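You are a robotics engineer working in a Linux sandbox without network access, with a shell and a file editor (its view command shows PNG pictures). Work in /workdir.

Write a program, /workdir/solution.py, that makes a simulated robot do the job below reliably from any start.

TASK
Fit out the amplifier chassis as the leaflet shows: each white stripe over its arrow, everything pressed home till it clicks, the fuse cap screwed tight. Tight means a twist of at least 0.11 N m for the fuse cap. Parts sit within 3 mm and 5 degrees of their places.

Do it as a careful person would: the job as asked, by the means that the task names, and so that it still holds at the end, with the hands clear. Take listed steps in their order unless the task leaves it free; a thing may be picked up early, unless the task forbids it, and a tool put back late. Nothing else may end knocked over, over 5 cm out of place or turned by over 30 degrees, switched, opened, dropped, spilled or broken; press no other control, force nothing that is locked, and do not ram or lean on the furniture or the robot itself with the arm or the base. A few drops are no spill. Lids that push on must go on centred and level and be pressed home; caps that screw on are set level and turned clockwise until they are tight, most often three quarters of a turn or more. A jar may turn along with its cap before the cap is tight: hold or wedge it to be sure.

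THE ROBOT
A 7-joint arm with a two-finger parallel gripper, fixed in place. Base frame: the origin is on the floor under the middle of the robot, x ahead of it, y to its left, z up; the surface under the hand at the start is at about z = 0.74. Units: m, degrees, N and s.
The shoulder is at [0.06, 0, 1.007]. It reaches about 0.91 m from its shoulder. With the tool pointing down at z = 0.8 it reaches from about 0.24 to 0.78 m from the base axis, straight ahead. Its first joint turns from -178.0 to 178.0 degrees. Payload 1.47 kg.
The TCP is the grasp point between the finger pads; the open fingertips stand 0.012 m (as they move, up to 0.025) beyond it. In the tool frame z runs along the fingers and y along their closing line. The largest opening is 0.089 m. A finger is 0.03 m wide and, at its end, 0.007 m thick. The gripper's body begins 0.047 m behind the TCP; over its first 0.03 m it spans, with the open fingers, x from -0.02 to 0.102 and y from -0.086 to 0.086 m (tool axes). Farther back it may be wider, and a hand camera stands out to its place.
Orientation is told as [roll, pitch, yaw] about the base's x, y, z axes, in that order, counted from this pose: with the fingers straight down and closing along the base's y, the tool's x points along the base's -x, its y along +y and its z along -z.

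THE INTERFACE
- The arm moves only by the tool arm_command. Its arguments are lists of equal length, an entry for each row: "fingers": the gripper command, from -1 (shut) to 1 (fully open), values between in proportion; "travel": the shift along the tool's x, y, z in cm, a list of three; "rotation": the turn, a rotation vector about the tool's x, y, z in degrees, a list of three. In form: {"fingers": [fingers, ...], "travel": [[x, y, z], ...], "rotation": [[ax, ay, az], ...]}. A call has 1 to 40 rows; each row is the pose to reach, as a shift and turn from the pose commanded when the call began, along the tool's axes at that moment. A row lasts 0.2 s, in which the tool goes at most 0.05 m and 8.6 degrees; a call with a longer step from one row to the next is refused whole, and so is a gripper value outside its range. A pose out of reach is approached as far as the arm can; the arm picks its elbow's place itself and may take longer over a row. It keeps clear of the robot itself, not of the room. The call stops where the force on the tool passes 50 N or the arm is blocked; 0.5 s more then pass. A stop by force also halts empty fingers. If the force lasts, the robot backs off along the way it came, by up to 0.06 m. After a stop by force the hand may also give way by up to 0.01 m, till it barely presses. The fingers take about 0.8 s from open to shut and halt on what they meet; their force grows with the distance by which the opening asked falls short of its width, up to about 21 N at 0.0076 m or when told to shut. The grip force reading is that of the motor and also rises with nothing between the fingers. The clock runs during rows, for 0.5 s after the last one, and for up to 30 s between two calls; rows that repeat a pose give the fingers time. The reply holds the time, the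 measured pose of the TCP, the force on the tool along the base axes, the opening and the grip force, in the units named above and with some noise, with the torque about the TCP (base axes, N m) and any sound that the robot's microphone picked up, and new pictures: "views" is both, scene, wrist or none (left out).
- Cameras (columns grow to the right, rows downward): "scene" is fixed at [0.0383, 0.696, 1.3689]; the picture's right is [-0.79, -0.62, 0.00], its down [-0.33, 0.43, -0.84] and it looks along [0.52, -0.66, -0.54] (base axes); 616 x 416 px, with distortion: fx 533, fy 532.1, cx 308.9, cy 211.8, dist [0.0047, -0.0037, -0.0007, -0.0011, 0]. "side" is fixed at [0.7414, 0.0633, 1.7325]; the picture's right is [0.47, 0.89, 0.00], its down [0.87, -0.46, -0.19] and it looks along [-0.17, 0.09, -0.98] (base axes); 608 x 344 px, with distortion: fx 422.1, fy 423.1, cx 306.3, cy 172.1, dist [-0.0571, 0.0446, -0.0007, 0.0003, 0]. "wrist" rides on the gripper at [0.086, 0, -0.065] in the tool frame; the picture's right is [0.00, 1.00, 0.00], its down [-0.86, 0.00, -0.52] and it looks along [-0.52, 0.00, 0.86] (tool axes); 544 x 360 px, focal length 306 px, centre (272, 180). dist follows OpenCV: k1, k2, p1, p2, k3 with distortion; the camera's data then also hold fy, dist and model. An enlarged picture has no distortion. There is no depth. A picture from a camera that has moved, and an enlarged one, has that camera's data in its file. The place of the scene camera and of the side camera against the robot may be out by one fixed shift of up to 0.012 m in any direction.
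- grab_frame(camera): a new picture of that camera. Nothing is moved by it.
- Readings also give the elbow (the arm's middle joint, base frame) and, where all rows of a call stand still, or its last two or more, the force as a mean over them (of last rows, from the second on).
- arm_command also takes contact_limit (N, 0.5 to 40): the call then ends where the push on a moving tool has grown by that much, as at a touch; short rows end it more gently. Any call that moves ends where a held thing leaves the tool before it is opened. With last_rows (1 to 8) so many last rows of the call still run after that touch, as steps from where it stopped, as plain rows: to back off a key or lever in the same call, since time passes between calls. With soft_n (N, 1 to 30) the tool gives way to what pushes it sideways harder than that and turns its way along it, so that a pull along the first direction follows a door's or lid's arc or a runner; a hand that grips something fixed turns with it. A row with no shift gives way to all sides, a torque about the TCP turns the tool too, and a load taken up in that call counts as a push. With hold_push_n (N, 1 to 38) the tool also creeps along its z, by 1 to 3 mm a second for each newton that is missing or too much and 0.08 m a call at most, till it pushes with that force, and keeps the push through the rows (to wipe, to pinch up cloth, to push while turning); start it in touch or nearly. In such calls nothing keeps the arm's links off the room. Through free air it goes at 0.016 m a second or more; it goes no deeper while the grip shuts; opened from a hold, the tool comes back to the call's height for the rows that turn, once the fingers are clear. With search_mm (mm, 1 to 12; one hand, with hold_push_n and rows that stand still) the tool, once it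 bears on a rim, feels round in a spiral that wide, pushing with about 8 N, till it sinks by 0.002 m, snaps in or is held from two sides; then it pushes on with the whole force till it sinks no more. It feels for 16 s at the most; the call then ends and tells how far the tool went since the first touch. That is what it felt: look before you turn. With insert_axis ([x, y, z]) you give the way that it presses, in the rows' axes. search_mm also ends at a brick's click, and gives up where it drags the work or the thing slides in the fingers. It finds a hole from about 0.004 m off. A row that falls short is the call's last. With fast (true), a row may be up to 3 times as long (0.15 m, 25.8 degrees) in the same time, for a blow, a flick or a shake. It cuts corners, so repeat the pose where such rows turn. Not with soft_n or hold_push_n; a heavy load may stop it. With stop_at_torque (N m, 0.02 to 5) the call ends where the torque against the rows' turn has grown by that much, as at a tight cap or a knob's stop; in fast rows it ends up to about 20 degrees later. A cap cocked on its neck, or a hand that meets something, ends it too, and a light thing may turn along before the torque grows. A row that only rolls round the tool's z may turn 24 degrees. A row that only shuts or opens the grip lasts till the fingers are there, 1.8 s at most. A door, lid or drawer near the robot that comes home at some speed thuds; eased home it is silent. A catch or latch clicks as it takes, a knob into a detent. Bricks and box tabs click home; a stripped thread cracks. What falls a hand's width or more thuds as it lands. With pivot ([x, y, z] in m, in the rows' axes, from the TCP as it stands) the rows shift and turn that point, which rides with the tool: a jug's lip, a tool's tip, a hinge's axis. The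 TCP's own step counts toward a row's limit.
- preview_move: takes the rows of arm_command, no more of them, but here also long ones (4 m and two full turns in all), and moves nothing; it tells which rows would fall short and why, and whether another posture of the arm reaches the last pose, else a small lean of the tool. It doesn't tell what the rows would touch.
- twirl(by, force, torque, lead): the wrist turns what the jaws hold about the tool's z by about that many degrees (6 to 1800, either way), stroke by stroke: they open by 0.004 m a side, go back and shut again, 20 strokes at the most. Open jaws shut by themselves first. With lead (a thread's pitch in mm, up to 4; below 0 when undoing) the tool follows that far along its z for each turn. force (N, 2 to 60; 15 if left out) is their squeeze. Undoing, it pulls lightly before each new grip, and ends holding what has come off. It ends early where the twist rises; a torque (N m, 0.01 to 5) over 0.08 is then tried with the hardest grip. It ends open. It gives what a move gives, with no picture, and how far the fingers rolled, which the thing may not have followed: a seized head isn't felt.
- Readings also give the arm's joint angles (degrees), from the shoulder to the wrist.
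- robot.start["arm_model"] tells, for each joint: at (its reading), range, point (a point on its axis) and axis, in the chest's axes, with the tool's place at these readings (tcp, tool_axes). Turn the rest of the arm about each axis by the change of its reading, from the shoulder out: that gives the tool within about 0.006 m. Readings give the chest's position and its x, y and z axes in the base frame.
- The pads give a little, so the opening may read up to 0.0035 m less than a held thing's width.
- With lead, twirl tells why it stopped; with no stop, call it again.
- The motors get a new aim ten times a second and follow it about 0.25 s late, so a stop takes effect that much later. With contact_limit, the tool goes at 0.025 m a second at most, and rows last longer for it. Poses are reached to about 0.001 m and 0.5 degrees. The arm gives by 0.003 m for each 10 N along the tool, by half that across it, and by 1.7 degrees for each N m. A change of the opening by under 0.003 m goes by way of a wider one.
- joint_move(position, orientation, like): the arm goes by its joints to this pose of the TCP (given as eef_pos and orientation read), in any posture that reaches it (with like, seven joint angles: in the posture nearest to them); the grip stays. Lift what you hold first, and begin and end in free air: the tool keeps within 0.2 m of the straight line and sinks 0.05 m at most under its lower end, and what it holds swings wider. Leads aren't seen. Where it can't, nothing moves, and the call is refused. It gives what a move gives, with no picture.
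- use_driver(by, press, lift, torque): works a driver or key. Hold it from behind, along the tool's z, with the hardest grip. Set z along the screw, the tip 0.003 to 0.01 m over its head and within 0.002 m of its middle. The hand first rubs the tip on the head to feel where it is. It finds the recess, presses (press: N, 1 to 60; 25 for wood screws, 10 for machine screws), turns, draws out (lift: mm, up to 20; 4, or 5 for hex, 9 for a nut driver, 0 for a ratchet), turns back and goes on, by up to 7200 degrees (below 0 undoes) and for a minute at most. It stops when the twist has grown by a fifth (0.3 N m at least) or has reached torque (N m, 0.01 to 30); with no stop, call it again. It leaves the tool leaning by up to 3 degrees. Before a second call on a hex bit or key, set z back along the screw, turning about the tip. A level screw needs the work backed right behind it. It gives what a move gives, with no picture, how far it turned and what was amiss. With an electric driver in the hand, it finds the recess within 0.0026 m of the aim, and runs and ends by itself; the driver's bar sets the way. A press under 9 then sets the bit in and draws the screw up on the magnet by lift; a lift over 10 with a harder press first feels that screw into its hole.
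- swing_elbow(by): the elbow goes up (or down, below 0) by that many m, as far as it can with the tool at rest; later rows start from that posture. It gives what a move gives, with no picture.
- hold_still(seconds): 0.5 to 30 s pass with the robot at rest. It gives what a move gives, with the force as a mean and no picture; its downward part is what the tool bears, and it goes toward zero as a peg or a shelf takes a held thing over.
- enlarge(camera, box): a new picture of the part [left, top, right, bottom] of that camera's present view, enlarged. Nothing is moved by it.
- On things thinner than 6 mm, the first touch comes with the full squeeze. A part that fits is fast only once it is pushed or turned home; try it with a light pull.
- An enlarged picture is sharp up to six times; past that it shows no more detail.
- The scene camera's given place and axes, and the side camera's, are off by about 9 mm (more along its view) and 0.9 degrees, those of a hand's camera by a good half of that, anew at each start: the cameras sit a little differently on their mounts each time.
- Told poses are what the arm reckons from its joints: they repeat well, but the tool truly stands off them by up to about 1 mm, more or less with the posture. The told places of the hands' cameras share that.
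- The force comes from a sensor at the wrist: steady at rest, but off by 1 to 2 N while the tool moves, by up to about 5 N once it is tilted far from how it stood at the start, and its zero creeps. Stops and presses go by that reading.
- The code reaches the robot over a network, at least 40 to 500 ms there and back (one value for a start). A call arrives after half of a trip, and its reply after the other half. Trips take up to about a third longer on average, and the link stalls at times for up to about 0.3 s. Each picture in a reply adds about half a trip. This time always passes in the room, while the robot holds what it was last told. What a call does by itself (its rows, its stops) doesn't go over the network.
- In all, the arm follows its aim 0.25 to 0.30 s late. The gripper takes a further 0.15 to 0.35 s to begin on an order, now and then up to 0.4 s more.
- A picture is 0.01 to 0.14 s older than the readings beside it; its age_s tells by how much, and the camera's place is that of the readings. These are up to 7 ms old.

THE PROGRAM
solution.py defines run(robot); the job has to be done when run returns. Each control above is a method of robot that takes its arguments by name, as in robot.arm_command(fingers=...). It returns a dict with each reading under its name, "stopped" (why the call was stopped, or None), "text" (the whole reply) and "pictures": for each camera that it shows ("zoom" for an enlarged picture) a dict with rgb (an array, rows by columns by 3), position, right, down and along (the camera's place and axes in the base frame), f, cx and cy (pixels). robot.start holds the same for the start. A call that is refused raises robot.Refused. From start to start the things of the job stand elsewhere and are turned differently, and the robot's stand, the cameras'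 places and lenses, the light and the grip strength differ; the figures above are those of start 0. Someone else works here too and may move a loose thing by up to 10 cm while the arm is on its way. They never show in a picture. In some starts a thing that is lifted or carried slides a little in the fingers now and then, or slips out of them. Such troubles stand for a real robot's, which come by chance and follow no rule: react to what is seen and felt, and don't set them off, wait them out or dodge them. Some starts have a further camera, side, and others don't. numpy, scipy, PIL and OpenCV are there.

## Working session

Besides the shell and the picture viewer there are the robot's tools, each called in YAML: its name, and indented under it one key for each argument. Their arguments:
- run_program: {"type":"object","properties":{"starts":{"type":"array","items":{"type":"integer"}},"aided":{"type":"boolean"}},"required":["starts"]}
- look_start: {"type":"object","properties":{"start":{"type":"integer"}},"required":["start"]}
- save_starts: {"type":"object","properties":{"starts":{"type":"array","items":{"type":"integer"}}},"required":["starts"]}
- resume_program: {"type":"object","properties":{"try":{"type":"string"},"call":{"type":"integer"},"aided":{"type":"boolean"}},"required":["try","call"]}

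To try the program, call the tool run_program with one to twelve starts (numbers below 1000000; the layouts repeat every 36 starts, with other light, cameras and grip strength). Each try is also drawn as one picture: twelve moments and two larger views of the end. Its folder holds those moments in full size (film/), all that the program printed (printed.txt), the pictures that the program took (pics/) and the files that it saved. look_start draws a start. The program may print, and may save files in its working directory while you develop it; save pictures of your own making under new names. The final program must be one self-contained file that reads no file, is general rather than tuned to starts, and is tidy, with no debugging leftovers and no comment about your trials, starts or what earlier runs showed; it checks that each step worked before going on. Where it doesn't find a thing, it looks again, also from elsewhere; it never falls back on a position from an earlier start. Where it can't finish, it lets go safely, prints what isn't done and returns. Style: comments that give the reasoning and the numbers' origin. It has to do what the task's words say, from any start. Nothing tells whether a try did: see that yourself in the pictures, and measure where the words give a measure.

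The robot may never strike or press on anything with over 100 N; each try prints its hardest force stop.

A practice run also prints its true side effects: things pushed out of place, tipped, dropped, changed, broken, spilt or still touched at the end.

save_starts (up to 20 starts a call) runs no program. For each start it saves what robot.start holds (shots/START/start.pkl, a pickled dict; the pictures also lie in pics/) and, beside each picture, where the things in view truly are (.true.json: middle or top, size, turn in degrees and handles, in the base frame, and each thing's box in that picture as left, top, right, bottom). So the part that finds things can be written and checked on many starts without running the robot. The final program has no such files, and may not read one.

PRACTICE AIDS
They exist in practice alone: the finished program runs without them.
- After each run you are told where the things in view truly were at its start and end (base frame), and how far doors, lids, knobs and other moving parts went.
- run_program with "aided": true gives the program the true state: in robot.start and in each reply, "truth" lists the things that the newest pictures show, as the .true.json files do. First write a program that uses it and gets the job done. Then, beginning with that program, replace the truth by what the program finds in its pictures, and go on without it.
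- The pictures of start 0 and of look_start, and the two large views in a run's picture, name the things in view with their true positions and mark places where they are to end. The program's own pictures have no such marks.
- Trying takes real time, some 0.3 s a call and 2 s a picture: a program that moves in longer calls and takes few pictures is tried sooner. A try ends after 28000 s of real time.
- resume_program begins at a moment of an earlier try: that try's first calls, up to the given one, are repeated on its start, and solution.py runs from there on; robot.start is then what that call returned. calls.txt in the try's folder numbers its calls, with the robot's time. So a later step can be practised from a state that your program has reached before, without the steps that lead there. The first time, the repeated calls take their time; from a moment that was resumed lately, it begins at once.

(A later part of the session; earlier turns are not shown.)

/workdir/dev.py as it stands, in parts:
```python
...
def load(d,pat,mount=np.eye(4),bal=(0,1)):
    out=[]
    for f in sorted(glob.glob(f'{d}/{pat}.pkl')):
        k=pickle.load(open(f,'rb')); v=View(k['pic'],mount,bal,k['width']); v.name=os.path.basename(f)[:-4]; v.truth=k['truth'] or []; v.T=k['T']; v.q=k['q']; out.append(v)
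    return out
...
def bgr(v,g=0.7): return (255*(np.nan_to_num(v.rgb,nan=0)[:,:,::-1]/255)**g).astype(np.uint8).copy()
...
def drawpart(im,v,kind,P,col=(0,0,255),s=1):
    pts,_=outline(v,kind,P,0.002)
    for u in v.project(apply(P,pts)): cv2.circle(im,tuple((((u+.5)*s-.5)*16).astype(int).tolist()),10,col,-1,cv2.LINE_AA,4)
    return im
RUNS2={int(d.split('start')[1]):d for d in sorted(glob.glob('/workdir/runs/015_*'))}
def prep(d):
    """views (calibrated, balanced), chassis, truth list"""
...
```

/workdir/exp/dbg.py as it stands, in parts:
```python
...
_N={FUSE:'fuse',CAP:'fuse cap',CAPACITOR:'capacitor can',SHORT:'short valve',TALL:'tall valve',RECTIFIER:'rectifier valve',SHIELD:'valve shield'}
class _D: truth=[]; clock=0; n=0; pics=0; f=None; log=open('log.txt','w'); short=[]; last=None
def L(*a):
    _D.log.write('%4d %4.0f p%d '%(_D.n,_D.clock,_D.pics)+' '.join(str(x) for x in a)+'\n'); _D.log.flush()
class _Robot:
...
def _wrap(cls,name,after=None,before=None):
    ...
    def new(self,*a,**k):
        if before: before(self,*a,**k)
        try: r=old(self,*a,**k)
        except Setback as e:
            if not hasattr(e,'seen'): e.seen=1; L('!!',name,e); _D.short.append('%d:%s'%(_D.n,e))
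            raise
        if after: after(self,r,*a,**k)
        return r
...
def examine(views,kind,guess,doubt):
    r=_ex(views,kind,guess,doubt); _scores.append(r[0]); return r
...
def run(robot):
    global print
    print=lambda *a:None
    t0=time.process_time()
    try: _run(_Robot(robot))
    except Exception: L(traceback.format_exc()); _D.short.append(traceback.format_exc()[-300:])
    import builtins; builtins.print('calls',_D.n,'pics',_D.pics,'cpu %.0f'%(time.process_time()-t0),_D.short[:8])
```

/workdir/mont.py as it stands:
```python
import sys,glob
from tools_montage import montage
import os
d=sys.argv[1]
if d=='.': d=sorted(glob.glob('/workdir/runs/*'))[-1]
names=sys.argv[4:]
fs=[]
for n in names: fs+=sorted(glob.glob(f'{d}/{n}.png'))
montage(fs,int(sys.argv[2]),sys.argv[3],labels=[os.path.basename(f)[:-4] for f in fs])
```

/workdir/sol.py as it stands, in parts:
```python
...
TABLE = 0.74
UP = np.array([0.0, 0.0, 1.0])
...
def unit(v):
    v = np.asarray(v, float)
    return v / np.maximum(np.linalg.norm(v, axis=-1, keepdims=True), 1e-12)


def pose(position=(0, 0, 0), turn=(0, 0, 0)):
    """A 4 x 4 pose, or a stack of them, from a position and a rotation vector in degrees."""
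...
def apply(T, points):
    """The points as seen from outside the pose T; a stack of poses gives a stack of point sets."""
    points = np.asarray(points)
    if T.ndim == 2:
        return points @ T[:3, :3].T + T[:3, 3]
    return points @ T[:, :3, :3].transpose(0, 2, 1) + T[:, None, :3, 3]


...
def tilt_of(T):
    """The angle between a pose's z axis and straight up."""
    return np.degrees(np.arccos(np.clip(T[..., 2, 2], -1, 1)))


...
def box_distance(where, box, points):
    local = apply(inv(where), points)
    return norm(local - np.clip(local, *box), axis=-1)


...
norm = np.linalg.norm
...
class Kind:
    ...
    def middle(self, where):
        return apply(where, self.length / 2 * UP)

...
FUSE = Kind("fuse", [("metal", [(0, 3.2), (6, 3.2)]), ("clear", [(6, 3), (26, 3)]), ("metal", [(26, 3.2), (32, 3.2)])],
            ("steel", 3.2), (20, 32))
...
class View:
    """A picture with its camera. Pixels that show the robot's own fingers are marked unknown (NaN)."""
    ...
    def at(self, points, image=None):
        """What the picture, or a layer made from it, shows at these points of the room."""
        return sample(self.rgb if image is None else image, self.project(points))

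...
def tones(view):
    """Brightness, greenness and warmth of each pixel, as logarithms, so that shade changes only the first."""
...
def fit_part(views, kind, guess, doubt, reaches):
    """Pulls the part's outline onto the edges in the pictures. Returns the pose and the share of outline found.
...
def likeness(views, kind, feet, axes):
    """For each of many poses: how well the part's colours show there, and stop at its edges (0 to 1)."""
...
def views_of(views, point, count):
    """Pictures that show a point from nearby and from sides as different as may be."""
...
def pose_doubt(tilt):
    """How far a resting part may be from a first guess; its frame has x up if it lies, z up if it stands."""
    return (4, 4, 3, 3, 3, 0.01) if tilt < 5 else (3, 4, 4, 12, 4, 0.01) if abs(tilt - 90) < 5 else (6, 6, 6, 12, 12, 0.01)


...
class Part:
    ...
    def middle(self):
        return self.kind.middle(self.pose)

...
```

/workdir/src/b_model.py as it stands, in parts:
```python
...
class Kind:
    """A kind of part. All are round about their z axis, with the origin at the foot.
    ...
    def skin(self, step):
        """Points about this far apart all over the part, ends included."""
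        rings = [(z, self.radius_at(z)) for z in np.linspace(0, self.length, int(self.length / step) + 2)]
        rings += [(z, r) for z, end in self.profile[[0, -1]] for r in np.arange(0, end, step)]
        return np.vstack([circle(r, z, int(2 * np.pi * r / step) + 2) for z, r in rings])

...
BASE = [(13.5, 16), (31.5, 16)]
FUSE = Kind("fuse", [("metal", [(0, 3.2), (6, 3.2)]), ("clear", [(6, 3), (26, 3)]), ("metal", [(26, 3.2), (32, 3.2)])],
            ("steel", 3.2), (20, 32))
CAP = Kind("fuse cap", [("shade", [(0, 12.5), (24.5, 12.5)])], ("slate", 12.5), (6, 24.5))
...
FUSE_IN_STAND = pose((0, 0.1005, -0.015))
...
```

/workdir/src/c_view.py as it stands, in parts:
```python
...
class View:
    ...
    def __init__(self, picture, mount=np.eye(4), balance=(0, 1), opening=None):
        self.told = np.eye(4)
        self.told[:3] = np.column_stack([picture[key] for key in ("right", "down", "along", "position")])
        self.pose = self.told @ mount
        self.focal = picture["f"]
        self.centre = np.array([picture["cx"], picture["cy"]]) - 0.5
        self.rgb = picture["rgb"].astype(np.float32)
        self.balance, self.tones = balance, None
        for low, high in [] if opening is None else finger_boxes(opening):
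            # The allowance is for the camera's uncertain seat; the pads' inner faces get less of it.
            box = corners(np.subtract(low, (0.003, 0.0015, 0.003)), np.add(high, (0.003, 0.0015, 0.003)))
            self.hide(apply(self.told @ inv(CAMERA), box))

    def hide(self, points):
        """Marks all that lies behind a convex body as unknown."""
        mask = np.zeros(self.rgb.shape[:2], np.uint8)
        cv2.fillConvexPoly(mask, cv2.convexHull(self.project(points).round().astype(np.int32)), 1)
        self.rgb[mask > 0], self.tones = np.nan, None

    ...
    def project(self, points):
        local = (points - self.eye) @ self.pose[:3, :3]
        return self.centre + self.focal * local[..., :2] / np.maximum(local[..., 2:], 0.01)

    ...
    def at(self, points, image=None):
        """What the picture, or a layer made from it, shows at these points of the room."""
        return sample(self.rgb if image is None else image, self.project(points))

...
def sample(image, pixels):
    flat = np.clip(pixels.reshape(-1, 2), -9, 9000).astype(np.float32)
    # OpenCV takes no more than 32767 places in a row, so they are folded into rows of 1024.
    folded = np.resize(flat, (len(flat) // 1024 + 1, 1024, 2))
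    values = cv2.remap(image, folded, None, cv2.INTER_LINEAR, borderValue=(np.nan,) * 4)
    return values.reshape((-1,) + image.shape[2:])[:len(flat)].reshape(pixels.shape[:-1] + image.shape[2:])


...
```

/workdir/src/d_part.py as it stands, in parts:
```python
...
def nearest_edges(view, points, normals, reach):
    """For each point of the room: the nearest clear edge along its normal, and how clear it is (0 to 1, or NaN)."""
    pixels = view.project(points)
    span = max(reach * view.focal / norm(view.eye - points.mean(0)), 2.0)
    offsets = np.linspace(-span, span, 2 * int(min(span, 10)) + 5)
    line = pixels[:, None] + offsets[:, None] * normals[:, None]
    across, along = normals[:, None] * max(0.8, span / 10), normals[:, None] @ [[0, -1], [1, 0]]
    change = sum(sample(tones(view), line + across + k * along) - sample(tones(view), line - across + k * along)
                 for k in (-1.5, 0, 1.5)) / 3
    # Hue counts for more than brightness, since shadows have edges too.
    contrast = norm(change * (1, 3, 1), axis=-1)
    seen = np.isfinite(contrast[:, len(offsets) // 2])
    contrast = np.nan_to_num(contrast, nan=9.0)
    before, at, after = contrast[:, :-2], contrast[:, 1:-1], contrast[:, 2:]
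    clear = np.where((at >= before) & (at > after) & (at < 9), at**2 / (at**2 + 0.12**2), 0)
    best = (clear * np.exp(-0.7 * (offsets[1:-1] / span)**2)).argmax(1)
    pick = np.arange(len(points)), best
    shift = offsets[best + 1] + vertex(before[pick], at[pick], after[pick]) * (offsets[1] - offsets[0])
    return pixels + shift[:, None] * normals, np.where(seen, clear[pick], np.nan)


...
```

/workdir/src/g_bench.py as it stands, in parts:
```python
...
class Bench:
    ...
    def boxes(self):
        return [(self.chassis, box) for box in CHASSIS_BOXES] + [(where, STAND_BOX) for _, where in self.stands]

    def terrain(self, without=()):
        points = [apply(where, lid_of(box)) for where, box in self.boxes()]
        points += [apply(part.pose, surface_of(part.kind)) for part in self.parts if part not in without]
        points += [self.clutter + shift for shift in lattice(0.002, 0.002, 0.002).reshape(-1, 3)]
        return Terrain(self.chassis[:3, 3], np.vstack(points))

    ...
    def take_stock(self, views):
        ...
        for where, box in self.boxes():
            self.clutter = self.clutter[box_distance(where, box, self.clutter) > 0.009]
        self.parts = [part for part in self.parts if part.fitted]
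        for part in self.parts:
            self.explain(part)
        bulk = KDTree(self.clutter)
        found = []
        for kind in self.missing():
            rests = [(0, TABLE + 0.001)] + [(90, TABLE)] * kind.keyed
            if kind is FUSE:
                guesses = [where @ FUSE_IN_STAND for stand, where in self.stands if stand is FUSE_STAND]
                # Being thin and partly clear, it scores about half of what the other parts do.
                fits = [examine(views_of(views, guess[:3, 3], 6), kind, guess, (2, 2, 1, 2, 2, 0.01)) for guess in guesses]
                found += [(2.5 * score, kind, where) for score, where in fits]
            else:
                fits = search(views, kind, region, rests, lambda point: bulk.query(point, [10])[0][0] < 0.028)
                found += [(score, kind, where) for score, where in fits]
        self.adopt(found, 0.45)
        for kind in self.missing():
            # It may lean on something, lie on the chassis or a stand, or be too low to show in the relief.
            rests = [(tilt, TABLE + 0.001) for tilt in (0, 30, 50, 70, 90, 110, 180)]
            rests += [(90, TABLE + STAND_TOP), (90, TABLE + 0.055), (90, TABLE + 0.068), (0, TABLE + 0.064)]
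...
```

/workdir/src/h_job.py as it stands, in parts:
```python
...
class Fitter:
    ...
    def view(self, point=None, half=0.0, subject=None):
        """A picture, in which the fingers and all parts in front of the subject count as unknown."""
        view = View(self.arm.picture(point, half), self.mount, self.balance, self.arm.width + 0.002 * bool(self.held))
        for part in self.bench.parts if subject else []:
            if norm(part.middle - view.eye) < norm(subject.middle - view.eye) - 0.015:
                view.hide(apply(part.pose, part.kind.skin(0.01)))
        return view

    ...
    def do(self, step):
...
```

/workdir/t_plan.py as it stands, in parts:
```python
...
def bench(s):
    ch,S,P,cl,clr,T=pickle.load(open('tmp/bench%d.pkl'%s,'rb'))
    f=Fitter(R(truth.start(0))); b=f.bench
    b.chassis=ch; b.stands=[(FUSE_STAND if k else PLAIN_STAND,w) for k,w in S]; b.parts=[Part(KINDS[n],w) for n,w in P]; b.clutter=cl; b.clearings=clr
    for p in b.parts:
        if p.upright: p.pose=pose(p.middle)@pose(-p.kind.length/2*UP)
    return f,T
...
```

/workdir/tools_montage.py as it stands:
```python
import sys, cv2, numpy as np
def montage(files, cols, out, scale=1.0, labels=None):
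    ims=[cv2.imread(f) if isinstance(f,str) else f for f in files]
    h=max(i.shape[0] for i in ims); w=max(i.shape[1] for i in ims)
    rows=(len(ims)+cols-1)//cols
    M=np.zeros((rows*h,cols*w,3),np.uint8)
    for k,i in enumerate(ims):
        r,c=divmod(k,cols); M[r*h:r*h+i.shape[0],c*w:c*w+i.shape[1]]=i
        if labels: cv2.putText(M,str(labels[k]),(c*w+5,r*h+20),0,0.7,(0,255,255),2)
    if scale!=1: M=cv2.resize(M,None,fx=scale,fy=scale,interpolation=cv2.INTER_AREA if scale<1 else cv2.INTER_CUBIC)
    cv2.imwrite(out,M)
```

run_program:
  starts: [0,1,2]
  aided: true

```text
start 0: the program ran to its end; ended at 395 s after 179 calls; force stops 0; side effects: none; picture: runs/016_start0/film.png
truly, at the start (base frame, m): amplifier chassis middle [0.56, 0.103, 0.798], turned -90.0 degrees; fuse middle [0.42, 0.318, 0.759], turned 87.0 degrees; short valve middle [0.434, -0.044, 0.755], turned -2.0 degrees; short valve middle [0.37, 0.227, 0.776], turned 93.0 degrees; tall valve middle [0.712, 0.389, 0.756], turned -100.0 degrees; tall valve middle [0.354, -0.148, 0.755], turned 87.0 degrees; rectifier valve middle [0.706, 0.042, 0.756], turned -5.0 degrees; capacitor can middle [0.554, -0.14, 0.787], turned -114.0 degrees; valve shield middle [0.38, 0.097, 0.779], turned 4.0 degrees; fuse cap middle [0.439, 0.019, 0.752], turned -149.0 degrees; valve stand middle [0.554, -0.14, 0.749], turned -92.0 degrees; valve stand middle [0.52, 0.313, 0.749], turned -93.0 degrees
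truly, at the end (base frame, m): amplifier chassis middle [0.56, 0.103, 0.798], turned -90.0 degrees; fuse middle [0.42, 0.318, 0.759], turned 87.0 degrees; short valve middle [0.434, -0.044, 0.755], turned -2.0 degrees; short valve middle [0.37, 0.227, 0.776], turned 93.0 degrees; tall valve middle [0.712, 0.389, 0.756], turned -100.0 degrees; tall valve middle [0.354, -0.148, 0.755], turned 87.0 degrees; rectifier valve middle [0.706, 0.042, 0.756], turned -5.0 degrees; capacitor can middle [0.554, -0.14, 0.787], turned -114.0 degrees; valve shield middle [0.38, 0.097, 0.779], turned 4.0 degrees; fuse cap middle [0.439, 0.019, 0.752], turned -149.0 degrees; valve stand middle [0.554, -0.14, 0.749], turned -92.0 degrees
calls 179 pics 86 cpu 170 ['55:the fuse is not where it was thought to be', '103:the fuse is not where it was thought to be', '150:there is no way to move the fuse', '154:there is no way to move the fuse', '158:there is no way to move the fuse', '163:there is no way to move the fuse', '167:there is no way to move the fuse', '171:there is no way to move the fuse']

start 1: the program ran to its end; ended at 438 s after 222 calls; force stops 0; side effects: none; picture: runs/016_start1/film.png
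truly, at the start (base frame, m): amplifier chassis middle [0.517, -0.136, 0.798], turned -90.0 degrees; fuse middle [0.407, 0.081, 0.759], turned 90.0 degrees; short valve middle [0.359, -0.419, 0.776], turned 19.0 degrees; short valve middle [0.627, 0.153, 0.776], turned -107.0 degrees; tall valve middle [0.342, -0.069, 0.756], turned -87.0 degrees; tall valve middle [0.478, -0.451, 0.755], turned -91.0 degrees; rectifier valve middle [0.466, 0.154, 0.756], turned 84.0 degrees; capacitor can middle [0.477, -0.345, 0.787], turned -110.0 degrees; valve shield middle [0.342, -0.264, 0.779], turned -68.0 degrees; fuse cap middle [0.374, -0.126, 0.752], turned -119.0 degrees; valve stand middle [0.507, 0.081, 0.749], turned -90.0 degrees; blue power lead middle [0.445, 0.281, 0.742]; blue power plug middle [0.558, 0.255, 0.746], turned -90.0 degrees; blue power plug middle [0.558, 0.307, 0.746], turned -90.0 degrees; red patch lead middle [0.427, 0.392, 0.743]; red patch plug middle [0.553, 0.366, 0.747], turned -90.0 degrees
truly, at the end (base frame, m): amplifier chassis middle [0.517, -0.136, 0.798], turned -90.0 degrees; short valve middle [0.359, -0.419, 0.776], turned 19.0 degrees; short valve middle [0.627, 0.153, 0.776], turned -107.0 degrees; tall valve middle [0.342, -0.069, 0.756], turned -87.0 degrees; tall valve middle [0.478, -0.451, 0.755], turned -91.0 degrees; rectifier valve middle [0.466, 0.154, 0.756], turned 84.0 degrees; capacitor can middle [0.477, -0.345, 0.787], turned -110.0 degrees; valve shield middle [0.342, -0.264, 0.779], turned -68.0 degrees; fuse cap middle [0.374, -0.126, 0.752], turned -119.0 degrees; valve stand middle [0.507, 0.081, 0.749], turned -90.0 degrees; blue power lead middle [0.445, 0.281, 0.742]; red patch lead middle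 [0.427, 0.392, 0.743]; blue power plug middle [0.558, 0.255, 0.746], turned -90.0 degrees; blue power plug middle [0.558, 0.307, 0.746], turned -90.0 degrees; red patch plug middle [0.553, 0.366, 0.747], turned -90.0 degrees
calls 222 pics 107 cpu 209 ['56:the fuse is not where it was thought to be', '104:the fuse is not where it was thought to be', '151:the fuse is not where it was thought to be', '198:there is no way to move the fuse', '202:there is no way to move the fuse', '206:there is no way to move the fuse', '210:there is no way to move the fuse', '214:there is no way to move the fuse']

start 2: the program ran to its end; ended at 244 s after 92 calls; force stops 0; side effects: none; picture: runs/016_start2/film.png
truly, at the start (base frame, m): amplifier chassis middle [0.58, -0.18, 0.798], turned -86.0 degrees; fuse middle [0.419, 0.048, 0.759], turned 87.0 degrees; short valve middle [0.42, -0.301, 0.776], turned -83.0 degrees; short valve middle [0.408, 0.165, 0.776], turned -39.0 degrees; tall valve middle [0.365, -0.037, 0.756], turned -42.0 degrees; tall valve middle [0.415, -0.167, 0.756], turned 3.0 degrees; rectifier valve middle [0.395, -0.094, 0.755], turned 118.0 degrees; capacitor can middle [0.612, -0.495, 0.757], turned 176.0 degrees; valve shield middle [0.331, -0.307, 0.779], turned -57.0 degrees; fuse cap middle [0.325, 0.118, 0.752], turned 74.0 degrees; valve stand middle [0.519, 0.043, 0.749], turned -93.0 degrees; blue power lead middle [0.445, 0.231, 0.742]; blue power plug middle [0.558, 0.205, 0.746], turned -90.0 degrees
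truly, at the end (base frame, m): amplifier chassis middle [0.58, -0.18, 0.798], turned -86.0 degrees; fuse middle [0.419, 0.048, 0.759], turned 87.0 degrees; short valve middle [0.42, -0.301, 0.776], turned -83.0 degrees; short valve middle [0.408, 0.165, 0.776], turned -39.0 degrees; tall valve middle [0.365, -0.037, 0.756], turned -42.0 degrees; tall valve middle [0.415, -0.167, 0.756], turned 3.0 degrees; rectifier valve middle [0.395, -0.094, 0.755], turned 118.0 degrees; capacitor can middle [0.612, -0.495, 0.757], turned 176.0 degrees; valve shield middle [0.331, -0.307, 0.779], turned -57.0 degrees; fuse cap middle [0.325, 0.118, 0.752], turned 74.0 degrees; valve stand middle [0.519, 0.043, 0.749], turned -93.0 degrees; blue power lead middle [0.445, 0.231, 0.742]; blue power plug middle [0.558, 0.205, 0.746], turned -90.0 degrees; valve stand middle [0.548, -0.402, 0.749], turned -92.0 degrees; blue power plug middle [0.558, 0.257, 0.746], turned -90.0 degrees; red patch lead middle [0.427, 0.342, 0.743]
calls 92 pics 44 cpu 102 ['55:there is no way to move the fuse', '59:there is no way to move the fuse', '63:there is no way to move the fuse', '67:there is no way to move the fuse', '71:there is no way to move the fuse', '75:there is no way to move the fuse', '80:there is no way to move the fuse', '84:there is no way to move the fuse']
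```

```bash
cd /workdir; head -22 runs/016_start0/log.txt | cut -c1-220; grep locate runs/016_start[12]/log.txt | head -8; ls runs/016_start0/pics | sed -n 45,56p; python3 mont.py runs/016_start0/pics 2 tmp/m.png '*zoom*.png' 2>&1 | tail -1; ls runs/016_start0/pics/*zoom*png
```

```text
   3    9 p0    joint_move [] [9.1, -26.9, 0.0, 124.1, 0.2, 82.6, -34.4]
  51   91 p24 stock [('short ', 93), ('fuse', 1), ('tall v', 89), ('short ', 0), ('shield', 0), ('tall v', 89), ('rectif', 90), ('fuse c', 2), ('capaci', 0)] missing [] 2
  51   91 p24 == step fuse
  55  129 p26 !! locate the fuse is not where it was thought to be
  57  136 p26    swing_elbow [] [-8.8, -47.0, -11.3, 149.1, -15.7, 48.6, 8.6]
  99  190 p47 stock [('short ', 93), ('shield', 0), ('tall v', 90), ('short ', 0), ('tall v', 89), ('rectif', 89), ('fuse c', 2), ('fuse', 1), ('capaci', 0)] missing [] 2
 103  228 p49 !! locate the fuse is not where it was thought to be
 105  236 p49    swing_elbow [] [-18.1, -48.1, -7.2, 150.5, -9.0, 46.6, 6.7]
 146  288 p70 stock [('short ', 93), ('tall v', 90), ('shield', 0), ('short ', 0), ('tall v', 89), ('rectif', 88), ('fuse c', 3), ('capaci', 0), ('fuse', 173)] missing [] 2
 150  329 p72 locate fuse sc 0.08 0.07 ..0.32 err[-275.1 -443.8  -17.2] tilt 90.0/0 aligned [ 145. -126.  742.]
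 150  329 p72 plan NONE 0
 150  329 p72 !! carry there is no way to move the fuse
 154  338 p74 locate fuse sc 0.33 0.25 ..0.36 err[-259.9 -431.2  -16.2] tilt 88.5/0 aligned [ 160. -113.  743.]
 154  338 p74 plan NONE 0
 154  338 p74 !! carry there is no way to move the fuse
 158  347 p76 locate fuse sc 0.31 0.33 ..0.34 err[-275.6 -444.   -17.7] tilt 89.9/0 aligned [ 144. -126.  741.]
 158  347 p76 plan NONE 0
 158  347 p76 !! carry there is no way to move the fuse
 162  357 p77    swing_elbow [] [-37.4, -21.6, -37.0, 157.3, -1.7, 64.8, -32.0]
 163  357 p78 locate fuse sc 0.32 0.24 ..0.34 err[-274.1 -444.2  -16.9] tilt 89.9/0 aligned [ 146. -126.  742.]
 163  357 p78 plan NONE 0
 163  357 p78 !! carry there is no way to move the fuse
runs/016_start1/log.txt:  56  118 p26 !! locate the fuse is not where it was thought to be
runs/016_start1/log.txt: 104  208 p49 !! locate the fuse is not where it was thought to be
runs/016_start1/log.txt: 151  296 p72 !! locate the fuse is not where it was thought to be
runs/016_start1/log.txt: 198  386 p95 locate fuse sc 0.19 0.17 ..0.39  aligned [177. 193. 742.]
runs/016_start1/log.txt: 202  394 p97 locate fuse sc 0.14 0.14 ..0.30  aligned [161. 132. 743.]
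runs/016_start1/log.txt: 206  404 p99 locate fuse sc 0.35 0.34 ..0.36  aligned [162. 141. 745.]
runs/016_start1/log.txt: 210  412 p101 locate fuse sc 0.35 0.36 ..0.37  aligned [165.  73. 743.]
runs/016_start1/log.txt: 214  420 p103 locate fuse sc 0.15 0.14 ..0.38  aligned [160. 113. 743.]
053_wrist.json
053_wrist.png
056_wrist.json
056_wrist.png
059_zoom.json
059_zoom.png
061_zoom.json
061_zoom.png
064_zoom.json
064_zoom.png
067_zoom.json
067_zoom.png
ValueError: max() iterable argument is empty
runs/016_start0/pics/059_zoom.png
runs/016_start0/pics/061_zoom.png
runs/016_start0/pics/064_zoom.png
runs/016_start0/pics/067_zoom.png
runs/016_start0/pics/069_zoom.png
runs/016_start0/pics/123_zoom.png
runs/016_start0/pics/125_zoom.png
runs/016_start0/pics/175_zoom.png
runs/016_start0/pics/177_zoom.png
runs/016_start0/pics/179_zoom.png
runs/016_start0/pics/181_zoom.png
runs/016_start0/pics/184_zoom.png
runs/016_start0/pics/186_zoom.png
runs/016_start0/pics/188_zoom.png
runs/016_start0/pics/191_zoom.png
runs/016_start0/pics/194_zoom.png
runs/016_start0/pics/196_zoom.png
runs/016_start0/pics/198_zoom.png
runs/016_start0/pics/200_zoom.png
runs/016_start0/pics/202_zoom.png
runs/016_start0/pics/205_zoom.png
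runs/016_start0/pics/207_zoom.png
runs/016_start0/pics/209_zoom.png
```

```bash
cd /workdir && cat mont.py; python3 mont.py runs/016_start0 2 tmp/m.png 'pics/067_zoom.png' 'pics/069_zoom.png' '../016_start2/pics/06[6-9]_zoom.png' '../016_start2/pics/07[01]_zoom.png' | tail -1; grep -h "locate\|plan" runs/016_start2/log.txt | head -3
```

```text
import sys,glob
from tools_montage import montage
import os
d=sys.argv[1]
if d=='.': d=sorted(glob.glob('/workdir/runs/*'))[-1]
names=sys.argv[4:]
fs=[]
for n in names: fs+=sorted(glob.glob(f'{d}/{n}.png'))
montage(fs,int(sys.argv[2]),sys.argv[3],labels=[os.path.basename(f)[:-4] for f in fs])
  55  136 p26 locate fuse sc 0.16 0.18 ..0.29 err[-26.2 -72.5 -15.6] tilt 90.2/0 aligned [393. -24. 743.]
  55  136 p26 plan NONE 0
  59  147 p28 locate fuse sc 0.11 0.09 ..0.37 err[-55.7 -98.1 -14.4] tilt 89.9/0 aligned [363. -50. 745.]Traceback (most recent call last):
  File "/workdir/mont.py", line 9, in <module>
    montage(fs,int(sys.argv[2]),sys.argv[3],labels=[os.path.basename(f)[:-4] for f in fs])
    ~~~~~~~^^^^^^^^^^^^^^^^^^^^^^^^^^^^^^^^^^^^^^^^^^^^^^^^^^^^^^^^^^^^^^^^^^^^^^^^^^^^^^^
  File "/workdir/tools_montage.py", line 4, in montage
    h=max(i.shape[0] for i in ims); w=max(i.shape[1] for i in ims)
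ValueError: max() iterable argument is empty
```

View /workdir/tmp/m.png

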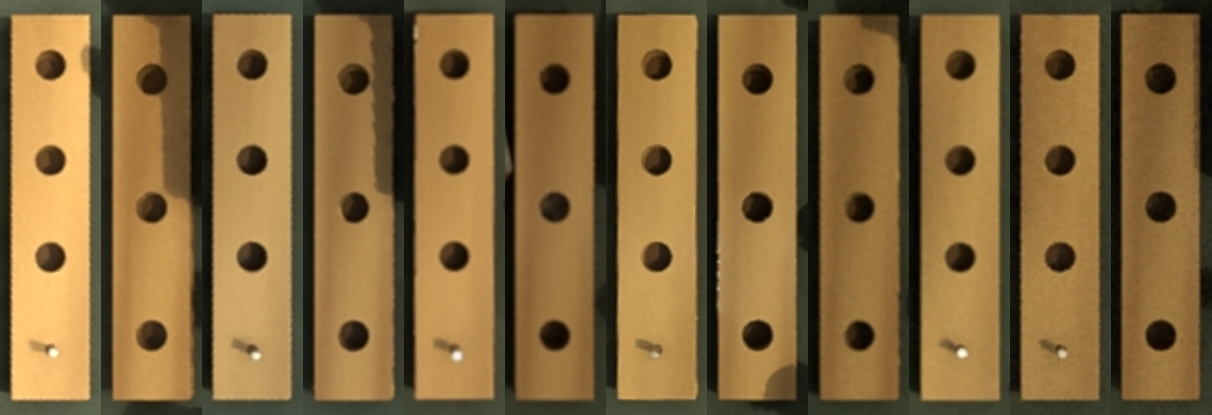

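```bash
cd /workdir && cat runs/016_start0/pics/067_zoom.json | head -c 600; echo; cat >> dev.py <<'E'
def pic(run,k):
    """k-th picture (1-based, as pN in log.txt) of a run"""
    fs=[f for f in sorted(glob.glob(f'/workdir/runs/{run}/pics/*.png'),key=lambda f:int(os.path.basename(f).split('_')[0])) if not os.path.basename(f).startswith('000')]
    f=fs[k-1]; j=json.load(open(f[:-3]+'json')); j['rgb']=cv2.imread(f)[:,:,::-1].copy(); return j
def state(run,n=None):
    fs=sorted(glob.glob(f'/workdir/runs/{run}/state*.pkl'),key=lambda f:int(f.split('state')[-1][:-4]))
    return pickle.load(open(fs[0] if n is None else [f for f in fs if int(f.split('state')[-1][:-4])<=n][-1],'rb'))
def vw(run,k,opening=None):
    st=state(run); return View(pic(run,k),st['mount'],st['balance'],opening)
def show(ims,cols=2,scale=1,out='/workdir/tmp/m.png'):
    ims=[cv2.resize(bgr(i) if isinstance(i,View) else i,None,fx=scale,fy=scale,interpolation=cv2.INTER_AREA) for i in ims]
    h=max(i.shape[0] for i in ims); w=max(i.shape[1] for i in ims); M=np.zeros((h*((len(ims)-1)//cols+1),w*cols,3),np.uint8)
    for k,i in enumerate(ims): M[k//cols*h:k//cols*h+i.shape[0],k%cols*w:k%cols*w+i.shape[1]]=i
    cv2.imwrite(out,M)
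E
./px <<'E'
from dev import *
ims=[]
for run in ('016_start0','016_start1','016_start2'):
    st=state(run); V=[vw(run,k) for k in (25,26)]
    P=[p for p in st['parts'] if p[0]=='fuse'][0][1]; P=pose(FUSE.middle(P))@pose((0,0,-.016))
    w,e=fit_part(V,FUSE,P,pose_doubt(0),np.array([6,4,3,2,1.5,1])*.53)
    print(e,likeness(V,FUSE,w[None,:3,3],w[None,:3,2]),FUSE.middle(w),tilt_of(w),V[0].rgb.shape)
    ims+=[drawpart(bgr(v),v,FUSE,w) for v in V]
show(ims,2,.6 if ims[0].shape[1]>600 else 1)
E
```

```text
{"position": [0.4429, 0.4059, 0.9508], "right": [0.9669, -0.2552, -0.0], "down": [-0.2307, -0.8746, 0.4263], "along": [-0.1089, -0.4122, -0.9045], "f": 1016.6, "cx": 268.7, "cy": 190.0, "age_s": 0.022}
0.5590043348290782 [0.0852] [0.4204 0.319  0.7575] 0.07105668352889699 (360, 544, 3)
0.4849191444849371 [0.148] [0.408  0.0811 0.7592] 0.26676396699556143 (360, 544, 3)
0.5861197892502712 [0.0771] [0.4181 0.0487 0.7578] 0.13678822025296486 (360, 544, 3)
```

View /workdir/tmp/m.png

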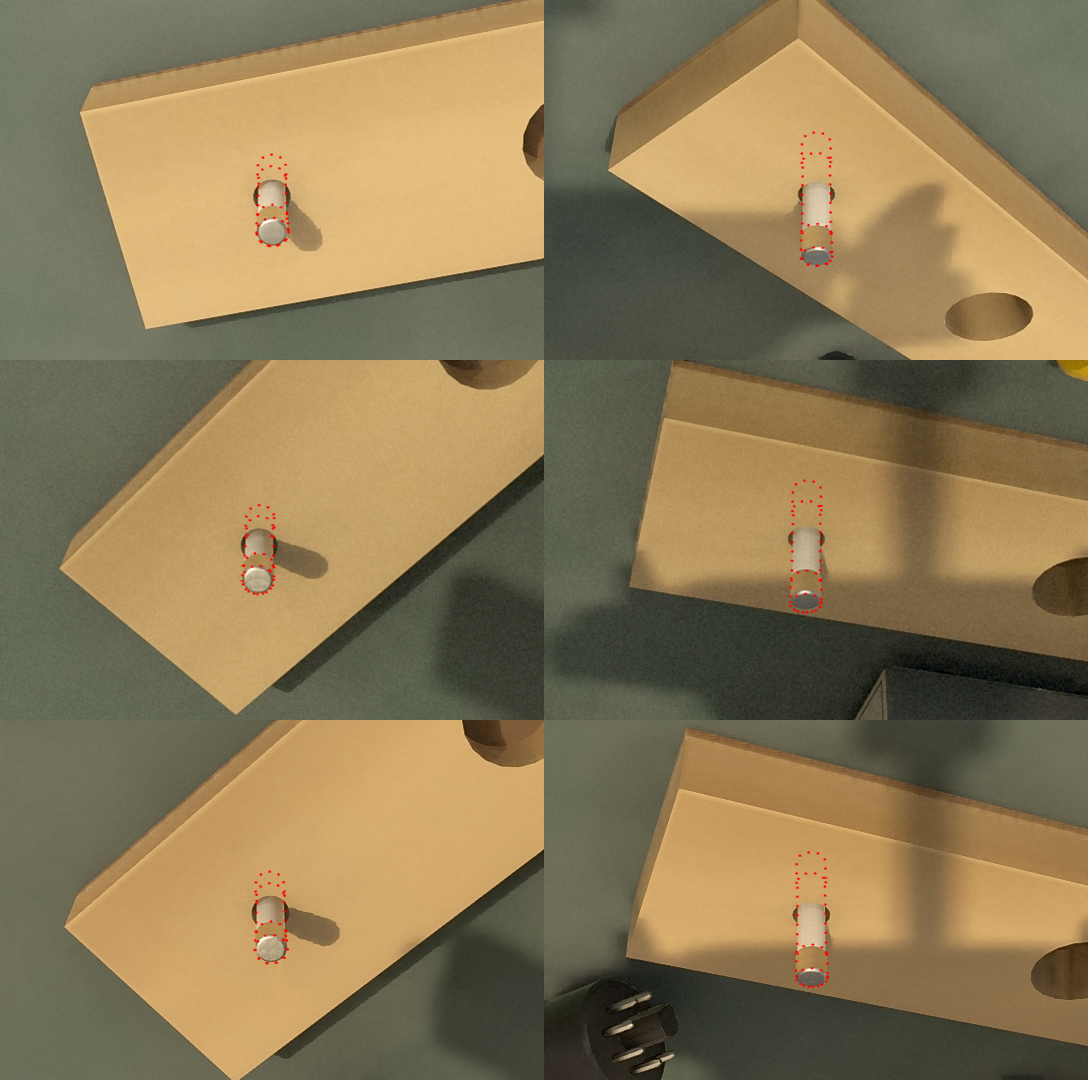

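```bash
cd /workdir && ./px <<'E'
from dev import *
for run in ('016_start0','016_start1','016_start2'):
    st=state(run); V=[vw(run,k) for k in (25,26)]
    P=[p for p in st['parts'] if p[0]=='fuse'][0][1]; P=pose(FUSE.middle(P))@pose((0,0,-.016))
    w,e=fit_part(V,FUSE,P,pose_doubt(0),np.array([6,4,3,2,1.5,1])*.53)
    for v in V:
        f=unit((v.eye-w[:3,3])*(1,1,0))
        print([v.at(apply(w,z*UP)+r*f,tones(v)).round(2).tolist() for z,r in ((.018,.003),(.024,.003),(.032,0))])
for s in (4,11,25,29,30,35):
    V,ch,T=prep(RUNS2[s]); P=[w for n,w in pickle.load(open('tmp/bench%d.pkl'%s,'rb'))[2] if n=='fuse'][0]
    print(s,[v.at(apply(P,.032*UP),tones(v)).astype(float).round(2).tolist() for v in views_of(V,P[:3,3],4)])
E
```

```text
[[0.7900000214576721, -0.10000000149011612, 0.1599999964237213], [0.8500000238418579, -0.10000000149011612, 0.15000000596046448], [0.550000011920929, -0.07999999821186066, 0.14000000059604645]]
[[0.8299999833106995, -0.10000000149011612, 0.14000000059604645], [0.8700000047683716, -0.10000000149011612, 0.12999999523162842], [-0.019999999552965164, -0.11999999731779099, -0.10999999940395355]]
[[0.5799999833106995, -0.07999999821186066, 0.25999999046325684], [0.6499999761581421, -0.09000000357627869, 0.23000000417232513], [0.800000011920929, -0.07999999821186066, 0.17000000178813934]]
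[[0.8100000023841858, -0.09000000357627869, 0.15000000596046448], [0.8700000047683716, -0.10999999940395355, 0.14000000059604645], [-0.09000000357627869, -0.12999999523162842, -0.019999999552965164]]
[[0.5699999928474426, -0.09000000357627869, 0.2199999988079071], [0.6299999952316284, -0.07999999821186066, 0.1899999976158142], [0.6100000143051147, -0.03999999910593033, 0.1599999964237213]]
[[0.8299999833106995, -0.07999999821186066, 0.15000000596046448], [0.8999999761581421, -0.10000000149011612, 0.11999999731779099], [-0.05000000074505806, -0.12999999523162842, -0.05999999865889549]]
4 [[1.15, -0.08, 0.14], [0.89, -0.11, 0.09], [0.41, -0.06, 0.31], [1.07, -0.09, 0.14]]
11 [[1.08, -0.07, 0.01], [0.86, -0.07, 0.21], [1.11, -0.11, -0.09], [0.93, -0.09, 0.11]]
25 [[0.77, -0.07, 0.23], [1.14, -0.1, 0.1], [1.37, -0.13, -0.09], [1.13, -0.08, 0.17]]
29 [[1.21, -0.08, 0.16], [1.38, -0.11, -0.08], [0.83, -0.08, 0.23]]
30 [[1.23, -0.09, 0.08], [0.9, -0.06, 0.24], [1.24, -0.12, -0.01], [1.18, -0.08, 0.11]]
35 [[1.02, -0.08, 0.23], [1.31, -0.09, 0.13], [1.1, -0.1, 0.15]]
```

```bash
cd /workdir && python3 - <<'E'
p='/workdir/src/b_model.py'; s=open(p).read()
s=s.replace('''FUSE = Kind("fuse", [("metal", [(0, 3.2), (6, 3.2)]), ("clear", [(6, 3), (26, 3)]), ("metal", [(26, 3.2), (32, 3.2)])],
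            ("steel", 3.2), (20, 32))''','''FUSE = Kind("fuse", [("mirror", [(0, 3.2), (6, 3.2)]), ("white", [(6, 3), (26, 3)]), ("mirror", [(26, 3.2), (32, 3.2)])],
            ("metal", 3.2), (20, 32))''')
s=s.replace('''           "wood":''','''           "white": ((0.4, 2), (-0.15, -0.06), (-0.1, 0.26)),
           "wood":''')
open(p,'w').write(s)
p='/workdir/src/c_view.py'; s=open(p).read()
s=s.replace('''        self.balance, self.tones = balance, None
        for low''','''        # What lies below the floor is unknown too: the end of a part that is sunk in a hole.
        self.balance, self.tones, self.floor = balance, None, 0.0
        for low''')
s=s.replace('''        return sample(self.rgb if image is None else image, self.project(points))''','''        return sample(self.rgb if image is None else image, np.where(points[..., 2:] > self.floor, self.project(points), -9))''')
open(p,'w').write(s)
p='/workdir/src/d_part.py'; s=open(p).read()
s=s.replace("seen = np.isfinite(contrast[:, len(offsets) // 2])","seen = np.isfinite(contrast[:, len(offsets) // 2]) & (points[:, 2] > view.floor)")
open(p,'w').write(s)
p='/workdir/src/g_bench.py'; s=open(p).read()
s=s.replace('''                # Being thin and partly clear, it scores about half of what the other parts do.
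''','''                # Being half hidden in the stand, it scores about half of what the other parts do.
''').replace("2.5 * score","2 * score")
s=s.replace('''    def terrain(self''','''    def rim(self, part):
        """The height of the rim of the hole that a part is sunk in, or 0."""
        return max([where[2, 3] + box[1][2] for where, box in self.boxes() if box_distance(where, box, part.pose[:3, 3]) == 0
                    and part.upright], default=0.0)

    def terrain(self''')
open(p,'w').write(s)
p='/workdir/src/h_job.py'; s=open(p).read()
s=s.replace('''        for part in self.bench.parts if subject else []:
            if norm(part.middle - view.eye) < norm(subject.middle - view.eye) - 0.015:
                view.hide(apply(part.pose, part.kind.skin(0.01)))
''','''        if subject:
            view.floor = self.bench.rim(subject)
            for part in self.bench.parts:
                if norm(part.middle - view.eye) < norm(subject.middle - view.eye) - 0.015:
                    view.hide(apply(part.pose, part.kind.skin(0.01)))
''')
s=s.replace("(90, TABLE)]\n            fits += search","(90, TABLE)]\n            fits += [] if kind is FUSE else search")
open(p,'w').write(s)
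p='/workdir/exp/dbg.py'; s=open(p).read()
s=s.replace("_D.short.append('%d:%s'%(_D.n,e))\n","_D.short.append('%d:%s'%(_D.n,e))\n            if len(_D.short)>_D.maxfail: raise SystemError('abort')\n")
s=s.replace("class _D: truth=[];","class _D: maxfail=2; truth=[];")
s=s.replace("except Exception: L(traceback.format_exc()); _D.short.append(traceback.format_exc()[-300:])","except SystemError: L('aborted')\n    except Exception: L(traceback.format_exc()); _D.short.append(traceback.format_exc()[-300:])")
s=s.replace("_D.log.write('%4d %4.0f p%d '%(_D.n,_D.clock,_D.pics)","_D.log.write('%4d %4.0f p%d '%(_D.n,_D.clock,_D.pics)+('[%.0f %.0f] '%(time.time()-_T0,time.process_time()) if str(a[0]).startswith(('==','stock')) else '')")
s=s.replace("def L(*a):","_T0=time.time()\ndef L(*a):")
open(p,'w').write(s)
E
./px <<'E'
from dev import *
for run in ('016_start0','016_start1','016_start2'):
    st=state(run); V=[vw(run,k) for k in (25,26)]
    for v in V: v.floor=.758
    P=[p for p in st['parts'] if p[0]=='fuse'][0][1]; P=pose(FUSE.middle(P))@pose((0,0,-.016))
    print(examine(V,FUSE,P,pose_doubt(0))[0],examine(V,FUSE,pose((.01,.01,0))@P,pose_doubt(0))[0])
for s in sorted(RUNS2):
    V,ch,T=prep(RUNS2[s]); P=[w for k,w in pickle.load(open('tmp/bench%d.pkl'%s,'rb'))[1] if k][0]@FUSE_IN_STAND
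    print(s,round(examine(views_of(V,P[:3,3],6),FUSE,P,(2,2,1,2,2,.01))[0],2),end=' | ')
E
./mk.sh exp/dbg.py; (for i in $(seq 1 12); do sleep 20; top -bn1 | sed -n '7,10p' | cut -c1-90; done > tmp/top.txt 2>&1 &)
```

```text
0.8110858319968149 0.011424742828591442
0.6655489448390269 0.018173139235992748
0.7542087614421413 0.013469507255336301
4 0.23 | 11 0.37 | 16 0.2 | 23 0.21 | 25 0.19 | 26 0.18 | 29 0.37 | 30 0.34 | 32 0.2 | 35 0.46 | 
```

run_program:
  starts: [0,1]
  aided: true

```text
start 0: the program ran to its end; ended at 669 s after 242 calls; force stops 0; side effects: none; picture: runs/017_start0/film.png
truly, at the start (base frame, m): amplifier chassis middle [0.56, 0.103, 0.798], turned -90.0 degrees; fuse middle [0.42, 0.318, 0.759], turned 87.0 degrees; short valve middle [0.434, -0.044, 0.755], turned -2.0 degrees; short valve middle [0.37, 0.227, 0.776], turned 93.0 degrees; tall valve middle [0.712, 0.389, 0.756], turned -100.0 degrees; tall valve middle [0.354, -0.148, 0.755], turned 87.0 degrees; rectifier valve middle [0.706, 0.042, 0.756], turned -5.0 degrees; capacitor can middle [0.554, -0.14, 0.787], turned -114.0 degrees; valve shield middle [0.38, 0.097, 0.779], turned 4.0 degrees; fuse cap middle [0.439, 0.019, 0.752], turned -149.0 degrees; valve stand middle [0.554, -0.14, 0.749], turned -92.0 degrees; valve stand middle [0.52, 0.313, 0.749], turned -93.0 degrees
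truly, at the end (base frame, m): amplifier chassis middle [0.56, 0.103, 0.798], turned -90.0 degrees; short valve middle [0.529, 0.163, 0.835], turned -90.0 degrees; short valve middle [0.529, 0.228, 0.835], turned -91.0 degrees; tall valve middle [0.712, 0.389, 0.756], turned -100.0 degrees; tall valve middle [0.354, -0.148, 0.755], turned 87.0 degrees; rectifier valve middle [0.706, 0.042, 0.756], turned -5.0 degrees; capacitor can middle [0.609, 0.161, 0.842], turned -90.0 degrees; valve shield middle [0.38, 0.097, 0.779], turned 4.0 degrees; fuse cap middle [0.609, 0.228, 0.823], turned 31.0 degrees; valve stand middle [0.52, 0.313, 0.749], turned -93.0 degrees; valve stand middle [0.554, -0.14, 0.749], turned -92.0 degrees
calls 242 pics 77 cpu 98 ['230:the shield has moved', '236:the shield has moved', '242:the shield has moved']

start 1: the program ran to its end; ended at 377 s after 136 calls; force stops 0; side effects: none; picture: runs/017_start1/film.png
truly, at the start (base frame, m): amplifier chassis middle [0.517, -0.136, 0.798], turned -90.0 degrees; fuse middle [0.407, 0.081, 0.759], turned 90.0 degrees; short valve middle [0.359, -0.419, 0.776], turned 19.0 degrees; short valve middle [0.627, 0.153, 0.776], turned -107.0 degrees; tall valve middle [0.342, -0.069, 0.756], turned -87.0 degrees; tall valve middle [0.478, -0.451, 0.755], turned -91.0 degrees; rectifier valve middle [0.466, 0.154, 0.756], turned 84.0 degrees; capacitor can middle [0.477, -0.345, 0.787], turned -110.0 degrees; valve shield middle [0.342, -0.264, 0.779], turned -68.0 degrees; fuse cap middle [0.374, -0.126, 0.752], turned -119.0 degrees; valve stand middle [0.507, 0.081, 0.749], turned -90.0 degrees; blue power lead middle [0.445, 0.281, 0.742]; blue power plug middle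 [0.558, 0.255, 0.746], turned -90.0 degrees; blue power plug middle [0.558, 0.307, 0.746], turned -90.0 degrees; red patch lead middle [0.427, 0.392, 0.743]; red patch plug middle [0.553, 0.366, 0.747], turned -90.0 degrees
truly, at the end (base frame, m): amplifier chassis middle [0.517, -0.136, 0.798], turned -90.0 degrees; short valve middle [0.359, -0.419, 0.776], turned 19.0 degrees; short valve middle [0.627, 0.153, 0.776], turned -107.0 degrees; tall valve middle [0.342, -0.069, 0.756], turned -87.0 degrees; tall valve middle [0.478, -0.451, 0.755], turned -91.0 degrees; rectifier valve middle [0.466, 0.154, 0.756], turned 84.0 degrees; capacitor can middle [0.477, -0.345, 0.787], turned -110.0 degrees; valve shield middle [0.342, -0.264, 0.779], turned -68.0 degrees; fuse cap middle [0.566, -0.011, 0.823], turned 65.0 degrees; valve stand middle [0.477, -0.345, 0.749], turned -88.0 degrees; red t-shirt middle [0.542, -0.713, 0.742], its own corners (two of the hem, then the upper outer ends) [[0.376, -0.945, 0.742], [0.709, -0.945, 0.742], [0.793, -0.599, 0.741], [0.29, -0.599, 0.743]], the middle of its top edge [0.542, -0.511, 0.742], 100% lying open; red t-shirt middle [0.578, -0.721, 0.746], its own corners (two of the hem, then the upper outer ends) [[0.4, -0.944, 0.748], [0.731, -0.961, 0.742], [0.834, -0.62, 0.742], [0.332, -0.595, 0.748]], the middle of its top edge [0.588, -0.519, 0.747], 100% lying open; leaflet middle [0.844, -0.094, 0.873], turned -100.0 degrees; valve stand middle [0.507, 0.081, 0.749], turned -90.0 degrees
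calls 136 pics 51 cpu 78 ['124:the capacitor has moved', '130:the capacitor has moved', '136:the capacitor has moved']
```

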